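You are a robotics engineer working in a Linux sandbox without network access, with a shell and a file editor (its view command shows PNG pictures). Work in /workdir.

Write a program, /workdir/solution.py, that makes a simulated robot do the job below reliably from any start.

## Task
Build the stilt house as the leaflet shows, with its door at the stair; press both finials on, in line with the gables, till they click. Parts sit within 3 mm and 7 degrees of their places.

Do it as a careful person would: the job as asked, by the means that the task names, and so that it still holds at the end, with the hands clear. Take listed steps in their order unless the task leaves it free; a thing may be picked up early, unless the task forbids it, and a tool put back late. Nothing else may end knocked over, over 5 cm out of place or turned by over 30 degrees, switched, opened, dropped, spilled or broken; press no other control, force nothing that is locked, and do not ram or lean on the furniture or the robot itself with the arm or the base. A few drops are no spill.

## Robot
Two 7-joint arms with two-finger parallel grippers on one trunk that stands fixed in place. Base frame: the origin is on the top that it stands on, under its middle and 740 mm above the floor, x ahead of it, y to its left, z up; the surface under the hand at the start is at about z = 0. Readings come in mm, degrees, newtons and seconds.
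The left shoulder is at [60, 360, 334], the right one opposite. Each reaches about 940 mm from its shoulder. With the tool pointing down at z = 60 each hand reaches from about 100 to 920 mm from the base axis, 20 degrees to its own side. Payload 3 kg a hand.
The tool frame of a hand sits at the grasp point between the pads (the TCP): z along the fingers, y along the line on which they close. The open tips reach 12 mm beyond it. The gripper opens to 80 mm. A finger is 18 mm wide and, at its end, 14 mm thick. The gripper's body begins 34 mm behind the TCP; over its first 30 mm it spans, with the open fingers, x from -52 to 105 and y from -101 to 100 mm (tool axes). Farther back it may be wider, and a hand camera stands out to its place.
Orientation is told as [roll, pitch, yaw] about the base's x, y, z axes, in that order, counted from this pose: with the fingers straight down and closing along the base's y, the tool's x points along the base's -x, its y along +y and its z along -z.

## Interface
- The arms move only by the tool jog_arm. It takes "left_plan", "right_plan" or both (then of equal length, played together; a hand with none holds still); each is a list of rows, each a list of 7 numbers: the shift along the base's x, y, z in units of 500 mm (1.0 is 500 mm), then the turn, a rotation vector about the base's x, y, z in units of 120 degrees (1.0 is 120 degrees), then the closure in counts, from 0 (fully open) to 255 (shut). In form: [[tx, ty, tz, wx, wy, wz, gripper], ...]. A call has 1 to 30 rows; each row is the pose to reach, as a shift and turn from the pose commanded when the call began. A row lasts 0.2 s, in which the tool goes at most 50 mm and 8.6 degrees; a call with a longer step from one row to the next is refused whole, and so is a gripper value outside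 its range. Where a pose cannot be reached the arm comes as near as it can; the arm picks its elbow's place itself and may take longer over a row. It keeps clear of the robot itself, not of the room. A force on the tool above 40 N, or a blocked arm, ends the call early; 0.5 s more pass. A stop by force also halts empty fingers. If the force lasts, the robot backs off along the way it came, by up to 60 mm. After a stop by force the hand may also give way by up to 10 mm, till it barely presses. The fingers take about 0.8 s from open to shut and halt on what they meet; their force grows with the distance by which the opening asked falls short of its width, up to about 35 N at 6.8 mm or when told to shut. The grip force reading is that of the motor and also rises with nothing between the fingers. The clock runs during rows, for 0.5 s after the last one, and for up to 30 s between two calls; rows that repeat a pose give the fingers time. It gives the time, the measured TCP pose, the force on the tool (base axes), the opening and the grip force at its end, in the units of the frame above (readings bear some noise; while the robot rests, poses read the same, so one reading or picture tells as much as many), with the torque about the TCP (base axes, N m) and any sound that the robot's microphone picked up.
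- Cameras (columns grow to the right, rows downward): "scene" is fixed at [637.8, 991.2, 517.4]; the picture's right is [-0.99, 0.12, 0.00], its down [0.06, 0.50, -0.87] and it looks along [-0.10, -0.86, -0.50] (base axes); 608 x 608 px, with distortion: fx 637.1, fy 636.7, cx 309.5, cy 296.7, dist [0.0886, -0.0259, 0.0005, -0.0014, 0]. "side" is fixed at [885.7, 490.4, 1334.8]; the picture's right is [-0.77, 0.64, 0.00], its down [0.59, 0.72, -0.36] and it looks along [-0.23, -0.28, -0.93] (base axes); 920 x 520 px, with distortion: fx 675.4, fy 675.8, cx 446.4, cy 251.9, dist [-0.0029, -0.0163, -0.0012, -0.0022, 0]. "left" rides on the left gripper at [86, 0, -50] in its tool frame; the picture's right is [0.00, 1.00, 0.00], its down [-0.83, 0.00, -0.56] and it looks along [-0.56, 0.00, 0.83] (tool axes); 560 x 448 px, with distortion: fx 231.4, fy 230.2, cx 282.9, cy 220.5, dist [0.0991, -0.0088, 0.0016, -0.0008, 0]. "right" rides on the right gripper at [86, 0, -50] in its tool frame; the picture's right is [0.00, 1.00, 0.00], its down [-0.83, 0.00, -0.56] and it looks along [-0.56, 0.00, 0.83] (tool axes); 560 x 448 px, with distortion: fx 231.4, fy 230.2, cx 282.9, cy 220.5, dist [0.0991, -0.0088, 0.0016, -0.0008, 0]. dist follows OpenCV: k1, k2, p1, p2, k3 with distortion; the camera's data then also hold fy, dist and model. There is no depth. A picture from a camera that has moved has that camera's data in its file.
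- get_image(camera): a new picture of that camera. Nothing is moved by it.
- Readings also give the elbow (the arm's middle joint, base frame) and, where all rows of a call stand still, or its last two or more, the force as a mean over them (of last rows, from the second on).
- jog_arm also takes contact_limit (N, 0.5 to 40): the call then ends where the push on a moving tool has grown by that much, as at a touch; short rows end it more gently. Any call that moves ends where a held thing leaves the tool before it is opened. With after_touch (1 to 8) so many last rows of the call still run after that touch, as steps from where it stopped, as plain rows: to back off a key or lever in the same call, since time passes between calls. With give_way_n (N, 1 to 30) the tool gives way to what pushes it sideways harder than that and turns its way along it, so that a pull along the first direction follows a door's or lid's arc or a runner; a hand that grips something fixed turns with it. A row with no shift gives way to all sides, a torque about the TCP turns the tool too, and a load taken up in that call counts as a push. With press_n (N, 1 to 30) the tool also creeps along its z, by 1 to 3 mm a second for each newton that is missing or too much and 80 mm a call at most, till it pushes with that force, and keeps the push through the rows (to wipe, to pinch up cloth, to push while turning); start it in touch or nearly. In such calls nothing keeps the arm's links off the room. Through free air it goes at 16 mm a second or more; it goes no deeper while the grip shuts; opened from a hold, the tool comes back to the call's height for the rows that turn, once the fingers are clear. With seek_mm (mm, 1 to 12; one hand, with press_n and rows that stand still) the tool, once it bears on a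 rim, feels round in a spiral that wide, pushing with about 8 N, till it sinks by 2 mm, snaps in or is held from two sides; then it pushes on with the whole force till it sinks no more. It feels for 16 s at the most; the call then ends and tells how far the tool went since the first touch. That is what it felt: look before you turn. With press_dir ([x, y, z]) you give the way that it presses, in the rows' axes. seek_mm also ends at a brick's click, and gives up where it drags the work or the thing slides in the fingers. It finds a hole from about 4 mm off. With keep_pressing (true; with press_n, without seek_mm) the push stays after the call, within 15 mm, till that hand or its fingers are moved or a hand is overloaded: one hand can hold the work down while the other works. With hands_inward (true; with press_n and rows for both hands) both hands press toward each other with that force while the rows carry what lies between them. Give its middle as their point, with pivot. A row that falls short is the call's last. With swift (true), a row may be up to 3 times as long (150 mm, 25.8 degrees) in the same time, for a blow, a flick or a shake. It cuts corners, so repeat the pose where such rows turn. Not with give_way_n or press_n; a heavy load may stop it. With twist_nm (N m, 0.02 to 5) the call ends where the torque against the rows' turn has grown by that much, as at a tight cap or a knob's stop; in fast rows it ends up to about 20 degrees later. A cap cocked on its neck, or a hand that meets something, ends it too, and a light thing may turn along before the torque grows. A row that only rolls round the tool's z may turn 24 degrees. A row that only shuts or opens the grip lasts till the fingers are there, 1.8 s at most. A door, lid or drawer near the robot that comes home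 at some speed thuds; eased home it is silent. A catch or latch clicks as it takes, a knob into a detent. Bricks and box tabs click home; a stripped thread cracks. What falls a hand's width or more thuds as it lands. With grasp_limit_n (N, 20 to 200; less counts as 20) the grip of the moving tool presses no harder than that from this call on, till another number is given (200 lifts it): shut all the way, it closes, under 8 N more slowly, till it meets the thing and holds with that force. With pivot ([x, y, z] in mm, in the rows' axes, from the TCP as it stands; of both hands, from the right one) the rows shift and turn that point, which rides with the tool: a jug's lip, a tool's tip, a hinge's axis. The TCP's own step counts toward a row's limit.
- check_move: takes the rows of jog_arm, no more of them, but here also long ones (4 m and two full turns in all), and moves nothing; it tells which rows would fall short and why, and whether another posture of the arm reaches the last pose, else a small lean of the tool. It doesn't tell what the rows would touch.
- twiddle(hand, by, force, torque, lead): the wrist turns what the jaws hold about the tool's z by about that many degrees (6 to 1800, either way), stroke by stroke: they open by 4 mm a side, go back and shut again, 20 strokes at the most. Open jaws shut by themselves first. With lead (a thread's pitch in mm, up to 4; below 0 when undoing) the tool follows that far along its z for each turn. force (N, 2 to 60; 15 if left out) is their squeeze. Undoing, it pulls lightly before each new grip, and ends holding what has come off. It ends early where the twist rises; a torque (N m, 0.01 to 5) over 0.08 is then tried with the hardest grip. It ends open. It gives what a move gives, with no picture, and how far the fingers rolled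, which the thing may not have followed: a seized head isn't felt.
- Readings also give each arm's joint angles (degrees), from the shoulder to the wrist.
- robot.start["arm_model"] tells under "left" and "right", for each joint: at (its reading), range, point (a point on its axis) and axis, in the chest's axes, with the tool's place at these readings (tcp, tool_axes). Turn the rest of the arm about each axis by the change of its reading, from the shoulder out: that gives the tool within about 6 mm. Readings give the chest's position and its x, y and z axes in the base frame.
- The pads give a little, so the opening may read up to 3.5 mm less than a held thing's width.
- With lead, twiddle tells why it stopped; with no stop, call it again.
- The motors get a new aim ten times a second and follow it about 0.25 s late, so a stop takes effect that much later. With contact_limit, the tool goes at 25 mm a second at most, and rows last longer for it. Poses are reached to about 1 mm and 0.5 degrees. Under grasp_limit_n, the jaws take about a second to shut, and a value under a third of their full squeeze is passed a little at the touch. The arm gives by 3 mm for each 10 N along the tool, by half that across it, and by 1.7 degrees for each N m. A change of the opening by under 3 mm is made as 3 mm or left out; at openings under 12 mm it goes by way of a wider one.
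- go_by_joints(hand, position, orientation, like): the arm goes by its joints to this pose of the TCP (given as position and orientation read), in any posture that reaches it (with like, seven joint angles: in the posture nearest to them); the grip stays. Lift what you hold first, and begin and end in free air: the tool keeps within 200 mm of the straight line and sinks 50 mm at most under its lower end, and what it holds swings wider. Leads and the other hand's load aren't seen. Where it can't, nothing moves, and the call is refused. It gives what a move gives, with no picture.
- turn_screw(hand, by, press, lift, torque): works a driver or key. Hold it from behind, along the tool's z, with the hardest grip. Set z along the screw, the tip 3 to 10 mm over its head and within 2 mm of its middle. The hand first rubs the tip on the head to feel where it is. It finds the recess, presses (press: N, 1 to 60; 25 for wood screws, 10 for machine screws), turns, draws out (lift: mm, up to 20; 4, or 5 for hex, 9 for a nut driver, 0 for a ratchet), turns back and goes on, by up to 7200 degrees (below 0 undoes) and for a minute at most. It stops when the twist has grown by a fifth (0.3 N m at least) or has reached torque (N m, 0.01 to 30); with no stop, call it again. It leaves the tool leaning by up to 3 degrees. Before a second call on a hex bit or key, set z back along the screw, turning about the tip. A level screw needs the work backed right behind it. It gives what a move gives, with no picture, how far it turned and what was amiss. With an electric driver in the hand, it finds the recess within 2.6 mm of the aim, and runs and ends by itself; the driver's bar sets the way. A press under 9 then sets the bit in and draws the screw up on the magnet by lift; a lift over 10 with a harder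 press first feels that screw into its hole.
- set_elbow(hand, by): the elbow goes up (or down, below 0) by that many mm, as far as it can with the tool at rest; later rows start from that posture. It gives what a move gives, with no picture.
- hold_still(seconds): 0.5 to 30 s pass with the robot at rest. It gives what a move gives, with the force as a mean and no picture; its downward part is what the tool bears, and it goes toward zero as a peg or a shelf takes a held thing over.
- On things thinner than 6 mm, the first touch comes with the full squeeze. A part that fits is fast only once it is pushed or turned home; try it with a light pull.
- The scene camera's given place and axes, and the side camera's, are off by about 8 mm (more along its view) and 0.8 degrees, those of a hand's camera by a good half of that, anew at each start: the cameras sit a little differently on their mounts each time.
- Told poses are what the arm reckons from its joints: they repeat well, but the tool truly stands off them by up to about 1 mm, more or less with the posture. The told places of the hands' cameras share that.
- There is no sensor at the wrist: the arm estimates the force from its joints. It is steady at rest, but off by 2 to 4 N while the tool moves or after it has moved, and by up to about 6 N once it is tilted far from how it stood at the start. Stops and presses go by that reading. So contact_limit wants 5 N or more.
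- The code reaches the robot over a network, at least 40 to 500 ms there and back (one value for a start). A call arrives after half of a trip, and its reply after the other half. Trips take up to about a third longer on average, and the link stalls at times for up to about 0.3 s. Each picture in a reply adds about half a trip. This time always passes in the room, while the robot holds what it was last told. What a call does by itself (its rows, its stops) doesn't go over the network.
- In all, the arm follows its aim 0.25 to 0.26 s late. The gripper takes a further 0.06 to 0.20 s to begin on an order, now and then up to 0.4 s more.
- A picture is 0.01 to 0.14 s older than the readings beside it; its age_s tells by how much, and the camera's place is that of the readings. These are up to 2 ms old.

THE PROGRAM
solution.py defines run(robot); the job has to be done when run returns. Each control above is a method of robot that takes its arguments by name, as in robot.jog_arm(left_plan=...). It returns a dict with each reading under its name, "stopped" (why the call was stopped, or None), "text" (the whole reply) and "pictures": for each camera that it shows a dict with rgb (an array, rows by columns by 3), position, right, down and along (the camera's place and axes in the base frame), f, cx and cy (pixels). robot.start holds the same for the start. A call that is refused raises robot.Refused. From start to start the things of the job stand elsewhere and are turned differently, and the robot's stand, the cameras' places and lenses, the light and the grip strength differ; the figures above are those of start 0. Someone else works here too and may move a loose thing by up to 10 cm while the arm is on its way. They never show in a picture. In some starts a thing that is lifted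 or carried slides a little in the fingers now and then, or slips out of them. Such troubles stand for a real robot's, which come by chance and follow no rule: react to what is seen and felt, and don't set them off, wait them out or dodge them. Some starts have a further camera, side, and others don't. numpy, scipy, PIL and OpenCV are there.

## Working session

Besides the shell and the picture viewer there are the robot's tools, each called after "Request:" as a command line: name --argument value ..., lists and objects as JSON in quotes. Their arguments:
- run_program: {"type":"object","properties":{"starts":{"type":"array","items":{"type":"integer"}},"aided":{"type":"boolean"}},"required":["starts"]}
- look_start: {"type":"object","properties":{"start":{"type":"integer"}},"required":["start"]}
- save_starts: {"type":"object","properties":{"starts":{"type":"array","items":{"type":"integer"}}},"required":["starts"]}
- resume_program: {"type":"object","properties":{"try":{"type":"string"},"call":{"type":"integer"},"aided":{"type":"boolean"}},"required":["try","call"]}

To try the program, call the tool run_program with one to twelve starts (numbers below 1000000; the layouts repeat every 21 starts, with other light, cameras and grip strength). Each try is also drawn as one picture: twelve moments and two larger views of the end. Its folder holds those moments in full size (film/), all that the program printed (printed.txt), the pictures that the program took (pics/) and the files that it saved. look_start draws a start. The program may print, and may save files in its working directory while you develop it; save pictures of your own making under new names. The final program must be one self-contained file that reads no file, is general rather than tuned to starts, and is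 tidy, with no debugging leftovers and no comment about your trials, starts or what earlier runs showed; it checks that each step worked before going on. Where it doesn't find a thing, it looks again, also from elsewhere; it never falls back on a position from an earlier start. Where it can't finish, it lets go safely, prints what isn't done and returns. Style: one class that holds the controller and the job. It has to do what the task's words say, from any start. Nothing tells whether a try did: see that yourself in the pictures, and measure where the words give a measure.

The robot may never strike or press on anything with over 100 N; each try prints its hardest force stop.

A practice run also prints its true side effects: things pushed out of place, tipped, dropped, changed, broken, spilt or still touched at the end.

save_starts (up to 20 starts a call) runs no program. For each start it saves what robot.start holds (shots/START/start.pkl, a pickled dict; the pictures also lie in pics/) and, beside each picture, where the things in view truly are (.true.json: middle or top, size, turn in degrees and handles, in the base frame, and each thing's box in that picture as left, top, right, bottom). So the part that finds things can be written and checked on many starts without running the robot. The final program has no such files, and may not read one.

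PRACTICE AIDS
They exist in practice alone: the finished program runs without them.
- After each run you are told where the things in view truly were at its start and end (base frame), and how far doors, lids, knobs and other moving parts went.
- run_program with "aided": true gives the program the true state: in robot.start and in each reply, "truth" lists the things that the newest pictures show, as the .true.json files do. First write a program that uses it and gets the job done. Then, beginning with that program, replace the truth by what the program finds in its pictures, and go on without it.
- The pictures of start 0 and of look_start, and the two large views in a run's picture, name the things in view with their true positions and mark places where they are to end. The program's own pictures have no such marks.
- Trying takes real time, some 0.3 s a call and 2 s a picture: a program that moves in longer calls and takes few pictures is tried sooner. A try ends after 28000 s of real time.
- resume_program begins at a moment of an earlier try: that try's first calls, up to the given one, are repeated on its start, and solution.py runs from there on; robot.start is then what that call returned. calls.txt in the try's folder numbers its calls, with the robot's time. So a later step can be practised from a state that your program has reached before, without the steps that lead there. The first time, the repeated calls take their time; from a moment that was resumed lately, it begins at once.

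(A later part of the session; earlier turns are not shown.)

View /workdir/v/a.png

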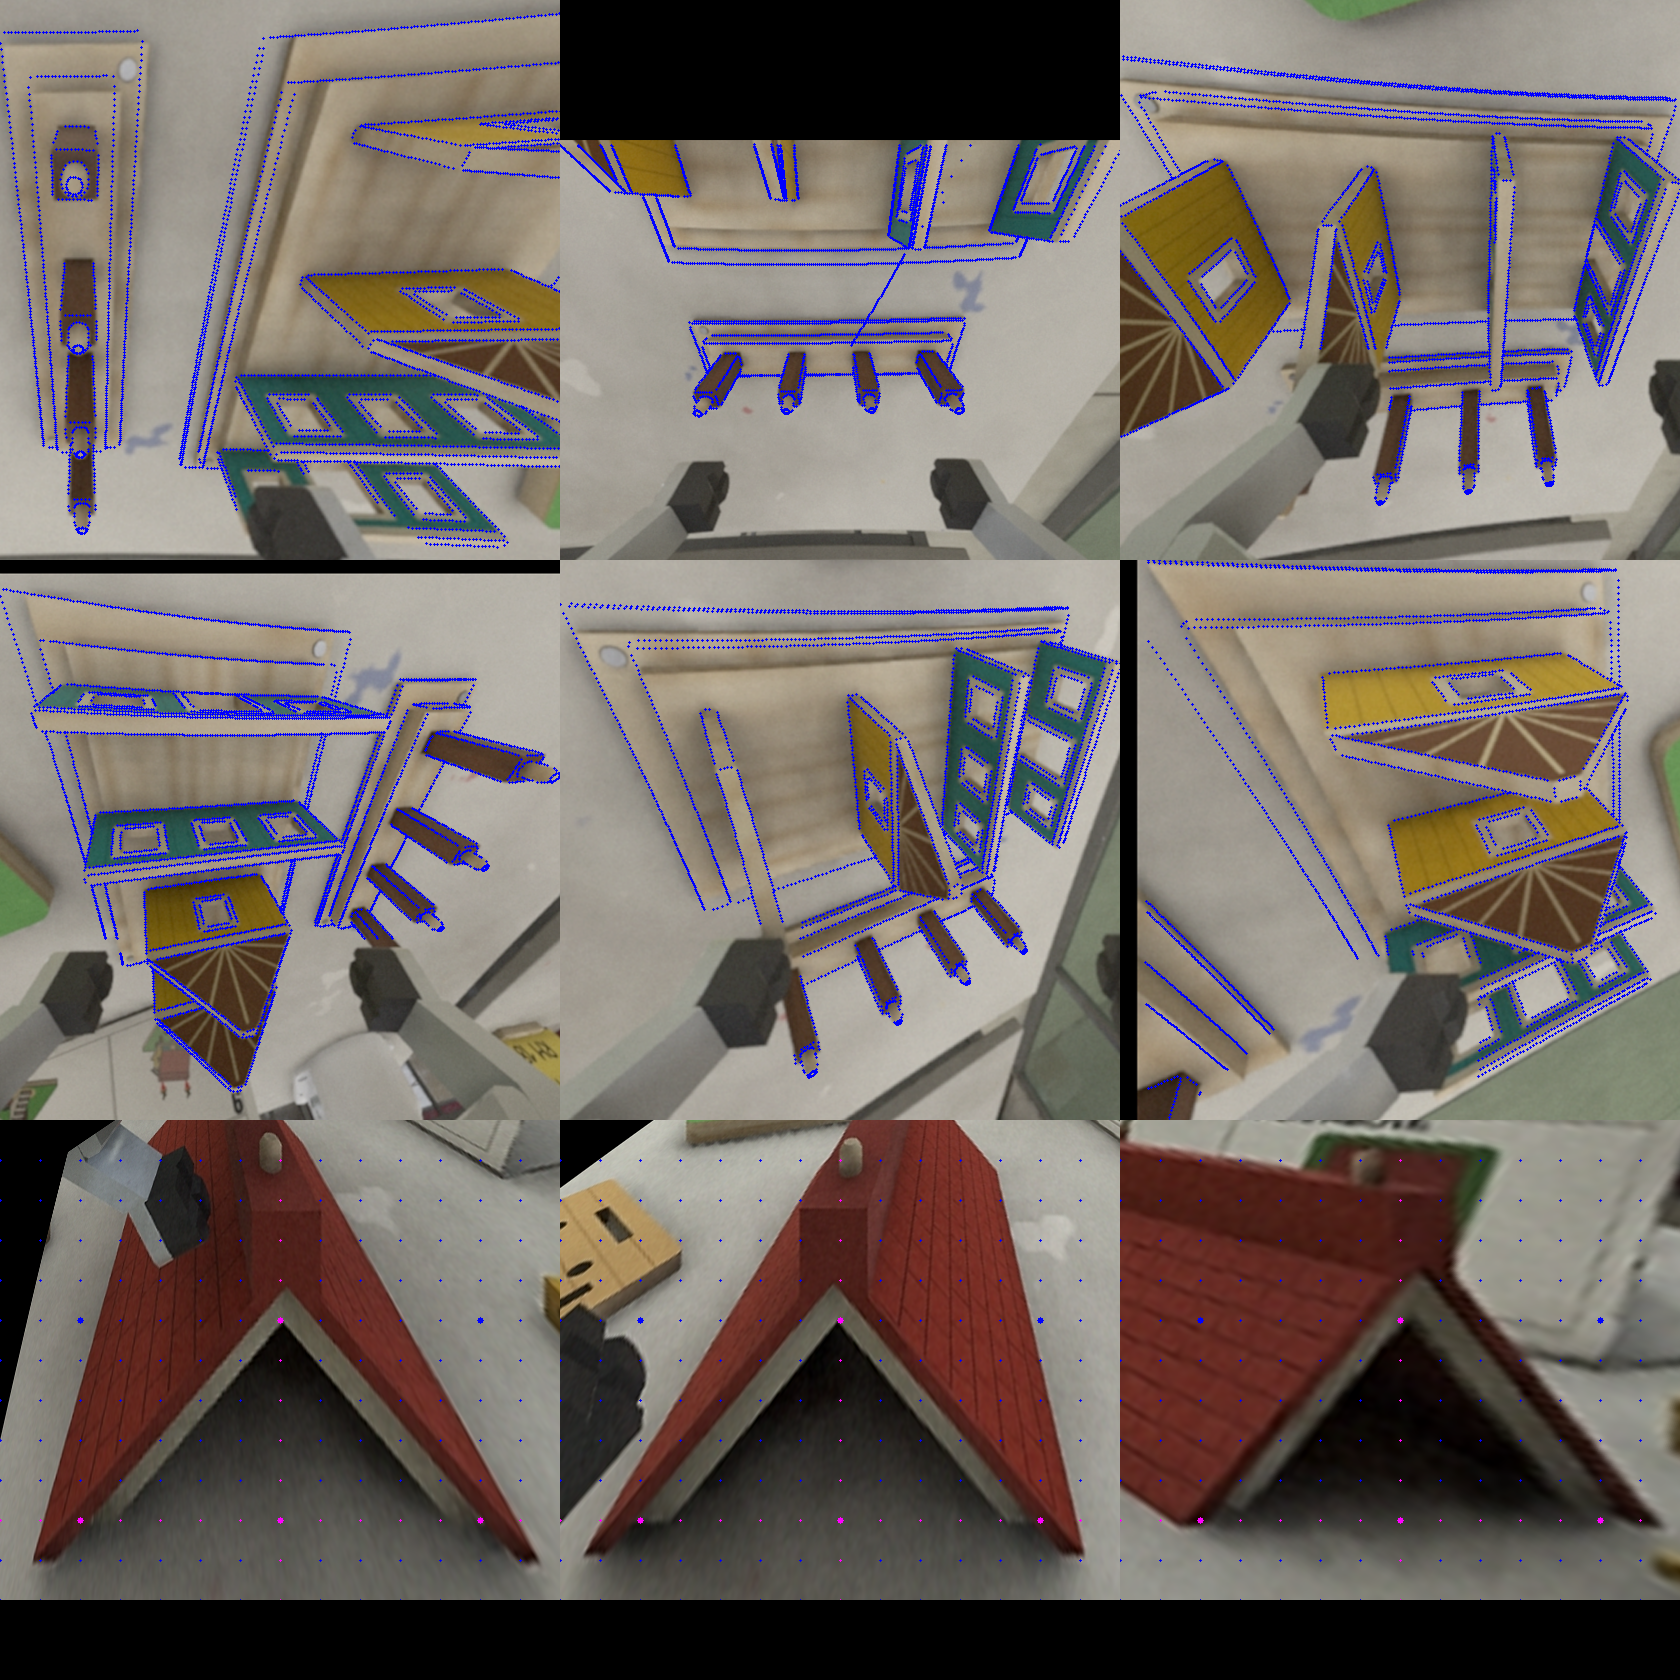

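```bash
cd /workdir
mkdir -p src; cat > src/p0_head.py <<'E'
"""Builds the stilt house with two arms and their hand cameras.

Every part is known by its shape. Its place is found by laying that shape over the pictures;
grips and ways are then chosen so that hands and arms stay clear of all that stands about.
Lengths are in mm, angles in degrees, and a pose is a 4 x 4 matrix in the base frame.
"""
import itertools
from types import SimpleNamespace as Record

import cv2
import numpy as np
from numpy.linalg import inv, norm
from scipy.ndimage import maximum_filter, uniform_filter
from scipy.spatial import ConvexHull
from scipy.spatial.transform import Rotation


class StiltHouseBuilder:
    """The controller of both arms, and the job that it does."""

    HANDS = ("left", "right")
    TOOL_DOWN = np.diag([-1.0, 1.0, -1.0, 1.0])
    FULL_OPENING = 80.0
    ROW_SHIFT, ROW_TURN = 45.0, 8.0

    def __init__(self, robot):
        self.robot = robot
        self.random = np.random.default_rng(0)
        self.shapes = self.make_shapes()
        self.arms = {hand: self.make_arm(hand) for hand in self.HANDS}
        self.things = []
        self.board = None
        self.note_readings(robot.start)

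E
cat > src/p1_geometry.py <<'E'
    # ------------------------------------------------------------------ geometry

    @staticmethod
    def pose(place=(0, 0, 0), turn=(0, 0, 0)):
        """The pose with this place and this rotation vector; both may be stacks."""
        place, turn = np.broadcast_arrays(np.asarray(place, float), np.asarray(turn, float))
        result = np.zeros(place.shape[:-1] + (4, 4))
        result[..., :3, :3] = Rotation.from_rotvec(np.radians(turn)).as_matrix()
        result[..., :3, 3] = place
        result[..., 3, 3] = 1
        return result

    @staticmethod
    def carry(pose, points):
        """Points of a pose's own frame in the outer frame."""
        return points @ pose[:3, :3].T + pose[:3, 3]

    @staticmethod
    def difference(start, end):
        """The shift and the rotation vector that lead from one pose to another."""
        turn = Rotation.from_matrix(end[:3, :3] @ start[:3, :3].T).as_rotvec(degrees=True)
        return end[:3, 3] - start[:3, 3], turn

    @staticmethod
    def unit(vectors):
        return vectors / (norm(vectors, axis=-1, keepdims=True) + 1e-9)

    @staticmethod
    def lean(pose, axis=(0, 0, 1)):
        """The angle between a pose's z and an axis."""
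        return np.degrees(np.arccos(np.clip(pose[:3, 2] @ axis, -1, 1)))

    def moved(self, pose, shift=(0, 0, 0), turn=(0, 0, 0)):
        """A pose turned about its own origin and shifted, both in the outer axes."""
        result = self.pose(turn=turn) @ pose
        result[..., :3, 3] = pose[..., :3, 3] + shift
        return result

    def raised(self, pose, height):
        return self.moved(pose, (0, 0, height))

    def spun(self, yaw):
        return self.pose(turn=(0, 0, yaw))

    @staticmethod
    def rectangle(x, y, width, height):
        return np.array([[-1, -1], [1, -1], [1, 1], [-1, 1]]) * (width / 2, height / 2) + (x, y)

    @staticmethod
    def oval(x, y, radii, corners=16):
        angles = np.arange(corners) * 2 * np.pi / corners
        return np.column_stack([np.cos(angles), np.sin(angles)]) * radii + (x, y)

    def rounded(self, width, height, radius):
        middles = self.rectangle(0, 0, width - 2 * radius, height - 2 * radius)
        points = np.vstack([self.oval(x, y, radius) for x, y in middles])
        return points[ConvexHull(points).vertices]

    @staticmethod
    def on_plane(outline, level, axis=2):
        return np.insert(np.asarray(outline, float), axis, level, axis=1)

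    def prism(self, outline, low, high, axis=2):
        return np.vstack([self.on_plane(outline, level, axis) for level in (low, high)])

    def turned(self, profile, x=0, y=0):
        """The corners of a round solid, from pairs of radius and height."""
        return np.vstack([self.on_plane(self.oval(x, y, radius), z) for radius, z in profile])

    @staticmethod
    def depth_in(planes, points):
        """How deep points lie in a convex solid; negative outside."""
        return -(points @ planes[:, :3].T + planes[:, 3]).max(axis=1)

E
cat > src/p2_shapes.py <<'E'
    # ------------------------------------------------------------------ the parts' shapes

    def make_shape(self, solids, paint, lines=(), step=1.5, **facts):
        """Samples the edges and the skin of a union of convex solids.

        paint names the colour at a point with a normal; lines are outlines on the faces,
        each with its face's normal; facts are kept with the shape.
        """
        hulls = [ConvexHull(corners) for corners in solids]
        planes = [np.unique(hull.equations.round(4), axis=0) for hull in hulls]
        edges, skin = [], []
        for index, hull in enumerate(hulls):
            others = planes[:index] + planes[index + 1:]
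            edges.append(self.outer_edges(hull, others, step))
            skin.append(self.outer_skin(hull, others, 2 * step))
        for outline, normal in lines:
            ends = np.roll(outline, -1, axis=0) if len(outline) > 2 else outline[1:]
            edges += [self.edge_samples(a, b, normal, normal, step) for a, b in zip(outline, ends)]
        edges, skin = (self.random.permutation(np.vstack(rows)) for rows in (edges, skin))
        colours = np.array([self.COLOURS.index(paint(row[:3], row[3:])) for row in skin])
        corners = np.vstack(solids)
        low, high = corners.min(axis=0), corners.max(axis=0)
        return Record(planes=planes, edges=edges, skin=skin, colours=colours, corners=corners,
                      cloud=np.vstack([corners, edges[:, :3], skin[:, :3]]), step=step,
                      middle=(low + high) / 2, half=(high - low) / 2,
                      radius=norm(high - low) / 2, **facts)

    def edge_samples(self, start, end, normal, other_normal, step):
        """Rows of point, direction and the normals of the two faces that meet there."""
        count = max(1, round(norm(end - start) / step))
        points = start + np.outer((np.arange(count) + 0.5) / count, end - start)
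        rest = np.concatenate([self.unit(end - start), normal, other_normal])
        return np.hstack([points, np.tile(rest, (count, 1))])

    def covered(self, solids, points):
        return np.any([self.depth_in(planes, points) > 0 for planes in solids]
                      + [np.zeros(len(points), bool)], axis=0)

    def outer_edges(self, hull, others, step):
        """A solid's edges, without those that are buried or where a face goes on flat."""
        normals, rows = hull.equations[:, :3], []
        for face, neighbours in enumerate(hull.neighbors):
            for corner, other in enumerate(neighbours):
                if other > face and normals[face] @ normals[other] < 0.9999:
                    start, end = hull.points[np.delete(hull.simplices[face], corner)]
                    rows.append(self.edge_samples(start, end, normals[face], normals[other], step))
        rows = np.vstack(rows)
        points, first, second = rows[:, :3], rows[:, 6:9], rows[:, 9:]
        keep = ~(self.covered(others, points + 0.2 * first)
                 & self.covered(others, points + 0.2 * second))
        for face, other in ((first, second), (second, first)):
            beyond = points + 0.5 * self.unit(other - face * (face * other).sum(1)[:, None])
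            keep &= (self.covered(others, beyond + 0.1 * face)
                     | ~self.covered(others, beyond - 0.1 * face))
        return rows[keep]

    def outer_skin(self, hull, others, step):
        """Rows of point and normal, strewn over the free faces of a solid."""
        triangles = hull.points[hull.simplices]
        areas = norm(np.cross(*(triangles[:, k] - triangles[:, 0] for k in (1, 2))), axis=1)
        faces = self.random.choice(len(areas), int(hull.area / step ** 2), p=areas / areas.sum())
        shares = self.random.dirichlet((1, 1, 1), len(faces))
        points = np.einsum("nk,nkd->nd", shares, triangles[faces])
        normals = hull.equations[faces, :3]
        return np.hstack([points, normals])[~self.covered(others, points + 0.2 * normals)]

    def make_shapes(self):
        return {"board": self.board_shape(), "stilt": self.stilt_shape(),
                "floor": self.floor_shape(), "window wall": self.wall_shape(door=False),
                "door wall": self.wall_shape(door=True), "gable": self.gable_shape(),
                "jar": self.jar_shape(), "stair": self.stair_shape(), "roof": self.roof_shape(),
                "finial": self.finial_shape(), "leaflet": self.leaflet_shape()}

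    def on_top(self, outlines, height):
        return [(self.on_plane(outline, height), np.array([0, 0, 1.0])) for outline in outlines]

    def on_both_faces(self, outlines):
        return [(self.on_plane(outline, 2.5 * side, 1), np.array([0, side, 0.0]))
                for outline in outlines for side in (-1, 1)]

    def board_shape(self):
        holes = [self.rectangle(x, y, 12.4, 12.4) for x in (-44, 44) for y in (2, 44)]
        yard = self.oval(15.3, -60.9, (53.3, 30.5), 48)
        marks = [self.rectangle(0, -53.5, 33, 55), self.oval(47, -62, 10.4, 24)]
        marks += [np.array(pair) for pair in zip(yard, np.roll(yard, -1, axis=0))
                  if abs(pair[0][0] + pair[1][0]) > 36 or pair[0][1] < -60]

        def paint(point, normal):
            if normal[2] < 0.5:
                return "any"
            in_yard = norm((point[:2] - (15.3, -60.9)) / (53.3, 30.5)) < 1
            return "pale" if in_yard else "green"

        return self.make_shape([self.prism(self.rounded(190, 190, 11.6), 0, 18)], paint,
                               self.on_top(holes + marks, 18), step=3, colour="green")

    def stilt_shape(self):
        solids = [self.prism(self.rectangle(0, 0, 11.8, 11.8), 0, 60),
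                  self.turned([(3.4, 60), (3.4, 68), (1.7, 71)])]
        return self.make_shape(solids, lambda point, _: "brown" if point[2] < 60.1 else "any",
                               colour="brown")

    def floor_shape(self):
        signs = list(itertools.product((-1, 1), repeat=2))
        holes = [self.oval(44 * x, 21 * y, 3.7, 12) for x, y in signs]
        holes += [self.rectangle(34 * x, 35.5 * y, 20.4, 5.4) for x, y in signs]
        holes += [self.rectangle(x, 0, 5.4, 36.4) for x in (-59.5, 59.5)]
        solids = [self.prism(self.rounded(142, 96, 3), 0, 8),
                  self.prism(self.rectangle(0, 0, 55.8, 5.8), 8, 36)]
        return self.make_shape(
            solids, lambda point, normal: "tan" if normal[2] > 0.5 and point[2] < 9 else "any",
            self.on_top(holes, 8), step=2.5, colour="tan")

    def windows(self, places):
        return [self.rectangle(x, 28, *size) for x in places for size in ((22.5, 26.6), (16, 20))]

    def wall_shape(self, door):
        places = (-36, 36) if door else (-36, 0, 36)
        outlines = self.windows(places) + [[(-56, 45.6), (56, 45.6)]]
        boards = [self.rectangle(0, 25, 111.8, 50)]
        if door:
            outlines += [[(x, 0), (x, 42)] for x in (-15.2, 15.2)] + [[(-15, 42), (15, 42)]]
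            boards = [self.rectangle(x, 25, 43.9, 50) for x in (-33.95, 33.95)]
            boards.append(self.rectangle(0, 44.5, 24, 11))
        boards += [self.rectangle(x, -4, 20, 8) for x in (-34, 34)]

        def paint(point, normal):
            x, _, z = point
            framed = min(abs(x - place) for place in places) < 12 and abs(z - 28) < 14
            framed |= door and abs(x) < 16
            return "any" if framed or abs(normal[1]) < 0.5 or not 0 < z < 45 else "teal"

        return self.make_shape([self.prism(board, -2.5, 2.5, 1) for board in boards], paint,
                               self.on_both_faces(outlines), step=2, colour="teal")

    def gable_shape(self):
        outline = [(-38.9, 0), (38.9, 0), (38.9, 50), (3, 93), (-3, 93), (-38.9, 50)]
        boards = [outline, self.rectangle(0, -4, 36, 8)]
        outlines = self.windows([0]) + [[(-39, 46.8), (39, 46.8)], [(-36, 52), (36, 52)]]

        def paint(point, normal):
            x, _, z = point
            framed = abs(x) < 12 and abs(z - 28) < 14
            return "any" if framed or abs(normal[1]) < 0.5 or not 0 < z < 46 else "yellow"

        return self.make_shape([self.prism(board, -2.5, 2.5, 1) for board in boards], paint,
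                               self.on_both_faces(outlines), step=2, colour="yellow")

    def jar_shape(self):
        profiles = ([(9.6, 0), (9.6, 5)], [(9.6, 5), (14.5, 16), (14.5, 23.5), (9.1, 30)],
                    [(9.1, 30), (10.6, 33)])
        return self.make_shape([self.turned(profile) for profile in profiles],
                               lambda _, normal: "brown" if abs(normal[2]) < 0.9 else "any",
                               self.on_top([self.oval(0, 0, 8)], 33), colour="brown")

    def stair_shape(self):
        heights = 15 + 10.5 * np.arange(5)
        solids = [self.prism(self.rectangle(0, 10.8 * (k - 2), 32, 10.8), 0, height)
                  for k, height in enumerate(heights)]
        return self.make_shape(solids, lambda _, normal: "grey" if normal[1] > -0.5 else "any",
                               colour="relief")

    def roof_shape(self):
        solids = [self.prism([(-8, 60.8), (8, 60.8), (8, 82), (-8, 82)], -71, 71, 0)]
        for side in (-1, 1):
            slope = [(59.1 * side, 0), (53.9 * side, 0), (0, 64.1), (0, 70.3)]
            solids += [self.prism(slope, -71, 71, 0),
                       self.turned([(3, 82), (3, 88), (1.8, 90)], 57 * side)]

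        def paint(point, normal):
            return "brown" if point[2] < 82.1 and normal[2] > -0.1 else "any"

        return self.make_shape(solids, paint, step=2.5, colour="brown")

    def finial_shape(self):
        solids = [self.prism(self.rectangle(0, 0, 16, 16), 0, 12)]
        for side in (-1, 1):
            along = np.array([side * np.sin(np.radians(35.5)), np.cos(np.radians(35.5))])
            across = np.array([along[1], -along[0]])
            arm = [(0, 17.6) + along * a + across * b for a in (-8.5, 18.85) for b in (-2.25, 2.25)]
            solids.append(self.prism(arm, -2, 2, 0))
        socket = (self.on_plane(self.oval(0, 0, 3.15, 12), 0), np.array([0, 0, -1.0]))
        return self.make_shape(solids, lambda *_: "yellow", [socket], step=1, colour="yellow")

    def leaflet_shape(self):
        solids = [self.prism([(-96, 0), (96, 0), (-54, 262), (-60, 262)], -210, 210, 1)]
        return self.make_shape(solids, lambda *_: "any", step=6, colour="relief")

E
cat > src/p3_arm.py <<'E'
    # ------------------------------------------------------------------ the arms

    def make_arm(self, hand):
        start = self.robot.start
        model = start["arm_model"][hand]
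        chest = self.pose(start["chest position"])
        chest[:3, :3] = np.transpose(start["chest axes"])
        home = self.pose(model["tcp"])
        home[:3, :3] = Rotation.from_matrix(np.transpose(model["tool_axes"])).as_matrix()
        return Record(name=hand, at=np.array(model["at"]), limits=np.array(model["range"]),
                      points=self.carry(chest, np.array(model["point"])), home=chest @ home,
                      axes=self.unit(np.array(model["axis"]) @ chest[:3, :3].T),
                      eye=np.eye(4), mount=None, bias=(np.zeros(3), np.zeros(3)), white=None,
                      closure=0, load=None, grasp=None)

    def note_readings(self, reply):
        for hand, arm in self.arms.items():
            arm.told = self.pose(reply[f"{hand}_position"])
            arm.told[:3, :3] = Rotation.from_euler(
                "xyz", reply[f"{hand}_orientation"], degrees=True).as_matrix()
            arm.told = arm.told @ self.TOOL_DOWN
            arm.tool = self.moved(arm.told, *arm.bias)
            arm.joints = np.array(reply[f"{hand}_joint angles"], float)
            arm.opening = reply[f"{hand}_gripper_width"]
            arm.force = np.array(reply[f"{hand}_wrist_force"], float)
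            if arm.load:
                arm.load.pose = arm.tool @ arm.grasp

    def other(self, arm):
        return self.arms["left" if arm.name == "right" else "right"]

    @staticmethod
    def chain(arm, joints):
        """The tool's pose, and a point and the axis of each joint, at these angles."""
        turns = Rotation.from_rotvec(arm.axes * np.radians(joints - arm.at)[:, None]).as_matrix()
        link, points, axes = np.eye(4), np.empty((7, 3)), np.empty((7, 3))
        for k, turn in enumerate(turns):
            points[k] = link[:3, :3] @ arm.points[k] + link[:3, 3]
            axes[k] = link[:3, :3] @ arm.axes[k]
            link[:3, :3] = link[:3, :3] @ turn
            link[:3, 3] = points[k] - link[:3, :3] @ arm.points[k]
        return link @ arm.home, points, axes

    def solve(self, arm, goal, joints, rounds=8):
        """Joint angles near the given ones that reach a pose, or None."""
        low, high = arm.limits[:, 0] + 2, arm.limits[:, 1] - 2
        for _ in range(rounds):
            tool, points, axes = self.chain(arm, joints)
            shift, turn = self.difference(tool, goal)
            if norm(shift) < 1 and norm(turn) < 0.5:
                return joints
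            error = np.concatenate([shift / 300, np.radians(turn)])
            error *= min(1, 0.5 / norm(error))
            rates = np.hstack([np.cross(axes, tool[:3, 3] - points) / 300, axes]).T
            for _ in range(2):
                step = np.degrees(rates.T @ np.linalg.solve(rates @ rates.T + 1e-3 * np.eye(6),
                                                            error))
                stuck = ((joints <= low) & (step < 0)) | ((joints >= high) & (step > 0))
                if not stuck.any():
                    break
                rates[:, stuck] = 0
            joints = np.clip(joints + step, low, high)
        return None

    def posture_for(self, arm, goal):
        """Joint angles for a pose, found from the plain posture that faces it."""
        x, y, _ = goal[:3, 3] - 200 * goal[:3, 2] - arm.points[0]
        joints = np.array([np.degrees(np.arctan2(y, x)) * arm.axes[0, 2], 10, 0, 125, 0, 45, 0])
        tool, _, axes = self.chain(arm, joints)
        twist = self.twist(tool, goal) * np.sign(axes[6, 2])
        middle = arm.limits[6].mean()
        joints[6] = np.clip((twist - middle + 180) % 360 - 180 + middle, *arm.limits[6])
        return self.solve(arm, goal, joints, rounds=25)

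    @staticmethod
    def twist(start, end):
        """The part about the vertical of the turn between two poses."""
        _, _, z, w = Rotation.from_matrix(end[:3, :3] @ start[:3, :3].T).as_quat()
        return (np.degrees(2 * np.arctan2(z, w)) + 180) % 360 - 180

    def link_balls(self, arm, joints):
        """Rows of middle and radius that enclose the arm from its elbow to its flange."""
        tool, points, axes = self.chain(arm, joints)
        elbow, wrist, flange = points[3], points[4], points[6]
        back = axes[4] * np.sign(axes[4] @ (elbow - wrist))
        balls = [(*points[2], 72), (*elbow, 75), (*wrist, 56)]
        balls += [(*(wrist + back * length), 60) for length in (90, 170, 250, 330)]
        balls += [(*(wrist + back * length + axes[5] * side), 52)
                  for length in (0, 80) for side in (-70, 70)]
        balls += [(*(flange - tool[:3, 2] * length), 52) for length in (50, 105, 145)]
        return np.array(balls)

    def arm_balls(self, arm, joints):
        """Rows of middle and radius that enclose the arm with its hand."""
        hand = np.array([(0, -70, -70, 52), (0, 0, -70, 58), (0, 70, -70, 52), (0, 0, -130, 90),
                         (85, 0, -55, 30), (0, -35, -10, 38), (0, 35, -10, 38)], float)
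        hand[:, :3] = self.carry(self.chain(arm, joints)[0], hand[:, :3])
        return np.vstack([self.link_balls(arm, joints), hand])

    @staticmethod
    def hand_boxes(opening):
        """The hand in its tool frame as boxes by two corners; the first four are the fingers."""
        half = opening / 2
        return np.array([[(-9.5, half, -10), (9.5, half + 15, 12)],
                         [(-9.5, -half - 15, -10), (9.5, -half, 12)],
                         [(-11, half, -36), (11, half + 26, -10)],
                         [(-11, -half - 26, -36), (11, -half, -10)],
                         [(-21, -102, -52), (21, 102, -34)],
                         [(-32, -104, -105), (32, 104, -52)],
                         [(-53, -18, -88), (-27, 18, -37)],
                         [(70, -16, -75), (106, 16, -35)],
                         [(30, -8, -95), (75, 8, -55)],
                         [(-70, -88, -160), (70, 88, -105)]], float)

E
cat > src/p4_motion.py <<'E'
    # ------------------------------------------------------------------ moving

    def rows(self, arm, poses):
        """The rows that lead a tool from where it stands through these poses."""
        return [[*(shift / 500).tolist(), *(turn / 120).tolist(), arm.closure]
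                for shift, turn in (self.difference(arm.tool, pose) for pose in poses)]

    def line(self, start, end, step=ROW_SHIFT):
        """Poses a row apart on the straight way between two poses."""
        shift, turn = self.difference(start, end)
        count = int(max(norm(shift) / step, norm(turn) / self.ROW_TURN)) + 1
        return [self.moved(start, shift * k / count, turn * k / count) for k in range(1, count + 1)]

    def jog(self, arm, poses, **options):
        """Leads a tool through poses. Tells whether it went to their end without a stop."""
        for first in range(0, len(poses), 20):
            rows = self.rows(arm, poses[first:first + 20])
            reply = self.robot.jog_arm(**{f"{arm.name}_plan": rows}, **options)
            self.note_readings(reply)
            self.check_hold(arm)
            if reply["stopped"] or "out of reach" in reply["text"]:
                return False
        return True

    def check_hold(self, arm):
        pass

    def set_opening(self, arm, opening):
        arm.closure = int(round(255 * (1 - min(opening, self.FULL_OPENING) / self.FULL_OPENING)))
        self.jog(arm, [arm.tool])

    def arc(self, arm, start, end, twist):
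        """Poses a row apart on a way round the shoulder, turning about the vertical by twist."""
        centre = arm.points[0, :2]
        near, far = (complex(*(pose[:2, 3] - centre)) for pose in (start, end))
        sweep = np.angle(far / near)
        _, swing = self.difference(start, self.moved(end, turn=(0, 0, -twist)))
        rise = end[2, 3] - start[2, 3]
        length = norm([abs(far) - abs(near), sweep * max(abs(near), abs(far)), rise])
        count = int(max(length / self.ROW_SHIFT, norm([twist, norm(swing)]) / self.ROW_TURN)) + 1
        poses = []
        for share in np.arange(1, count + 1) / count:
            place = near * np.exp(1j * sweep * share) * (1 + (abs(far / near) - 1) * share) - near
            poses.append(self.moved(self.moved(start, turn=swing * share),
                                    (place.real, place.imag, rise * share), (0, 0, twist * share)))
        return poses

    def view_pose(self, target, distance, heading, dip):
        """The tool pose from which the camera looks at a point along a heading, dipping by dip."""
        tool = self.spun(heading) @ self.pose(turn=(0, dip - 56, 0)) @ self.TOOL_DOWN
        camera = np.array([86, 0, -50]) + distance * np.array([-0.56, 0, 0.83])
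        return self.moved(tool, np.asarray(target) - tool[:3, :3] @ camera)

E
cat > dev/survey_dev.py <<'E'
    COLOURS = ("any", "grey", "pale", "green", "tan", "yellow", "teal", "brown")
import pickle,time
def run(robot):
    t=time.time(); b=StiltHouseBuilder(robot); print('init',time.time()-t); L,R=b.arms['left'],b.arms['right']; log=[]
    def go(arm,goal):
        tw=b.twist(arm.tool,goal)
        for t in (tw,tw-360*np.sign(tw)):
            P=b.arc(arm,arm.tool,goal,t); q=arm.joints
            for p in P:
                q=b.solve(arm,p,q)
                if q is None: break
            if q is not None: break
        else: print('no way',goal[:3,3]); return
        ok=b.jog(arm,P); print(arm.name,goal[:3,3].round(),ok,q.round(),arm.joints,b.posture_for(arm,goal))
    def snap(arm,tag):
        r=robot.get_image(camera=arm.name); p=r['pictures'][arm.name]
        log.append(dict(tag=tag,hand=arm.name,pic=p,truth=r.get('truth'),arms={h:dict(told=a.told,joints=a.joints,opening=a.opening) for h,a in b.arms.items()}))
    go(R,b.view_pose((540,-170,0),400,90,65)); snap(R,'survey')
    go(R,b.view_pose((480,-120,0),400,20,75)); snap(R,'survey')
    go(L,b.view_pose((580,430,0),400,0,75)); snap(L,'survey')
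    go(L,b.view_pose((520,200,0),420,-90,70)); snap(L,'survey')
    go(L,b.view_pose((330,430,0),400,-170,75)); snap(L,'survey')
    go(L,b.view_pose((330,130,50),420,-160,60)); snap(L,'survey')
    c=np.array([t['centre'] for t in log[3]['truth'] if t['name']=='garden board'][0])
    go(R,b.view_pose((480,-300,0),400,20,75))
    for hd,dip in((-160,75),(-80,55),(0,70)): go(L,b.view_pose(c+[0,0,9],230,hd,dip)); snap(L,'cal')
    go(L,b.view_pose((580,430,0),400,0,75))
    for hd,dip in((0,70),(80,55),(160,75)): go(R,b.view_pose(c+[0,0,9],230,hd,dip)); snap(R,'cal')
    pickle.dump(dict(log=log,start={k:v for k,v in robot.start.items() if k!='pictures'}),open('survey.pkl','wb'))
E
cat src/p0_head.py src/p1_geometry.py src/p2_shapes.py src/p3_arm.py src/p4_motion.py dev/survey_dev.py > solution.py
python3 - <<'E'
import pickle,time,numpy as np,solution as S
from types import SimpleNamespace as N
t=time.time(); b=S.StiltHouseBuilder(N(start=pickle.load(open('shots/0/start.pkl','rb')))); print(time.time()-t)
for k,s in b.shapes.items(): print(k,len(s.edges),len(s.skin),sum(len(p) for p in s.planes))
L,R=b.arms['left'],b.arms['right']
for a,g in[(R,b.view_pose((540,-170,0),400,90,65)),(R,b.view_pose((480,-120,0),400,20,75)),(L,b.view_pose((580,430,0),400,0,75)),(L,b.view_pose((520,200,0),420,-90,70)),(L,b.view_pose((330,430,0),400,-170,75)),(L,b.view_pose((330,130,50),420,-160,60))]:
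    t=time.time(); q=b.posture_for(a,g); print(g[:3,3].round(),q if q is None else q.round(),time.time()-t)
E
```

```text
0.09101057052612305
board 852 2368 22
stilt 384 368 40
floor 788 1375 28
window wall 996 852 18
door wall 1030 759 30
gable 648 835 14
jar 752 363 86
stair 523 1216 30
roof 956 2353 86
finial 404 513 18
leaflet 534 2589 6
[ 540. -262.  300.] [ 17.  -7.  -3. 131. -11.  58. -70.] 0.0011756420135498047
[ 444. -133.  312.] [ 29.  -5.   1. 125.   3.  79.   8.] 0.0007903575897216797
[541. 430. 312.] [ -7.   2.  -1. 117.  -2.  80.  -7.] 0.0006840229034423828
[520. 273. 326.] [ 19. -11.  -3. 132. -16.  64. -67.] 0.0008165836334228516
[368. 437. 312.] [ -22.  -55.    9.  172.   13.   45. -193.] 0.0015912055969238281
[450. 174. 358.] [  27.  -23.   -1.  139.   -4.   61. -132.] 0.0007910728454589844
```

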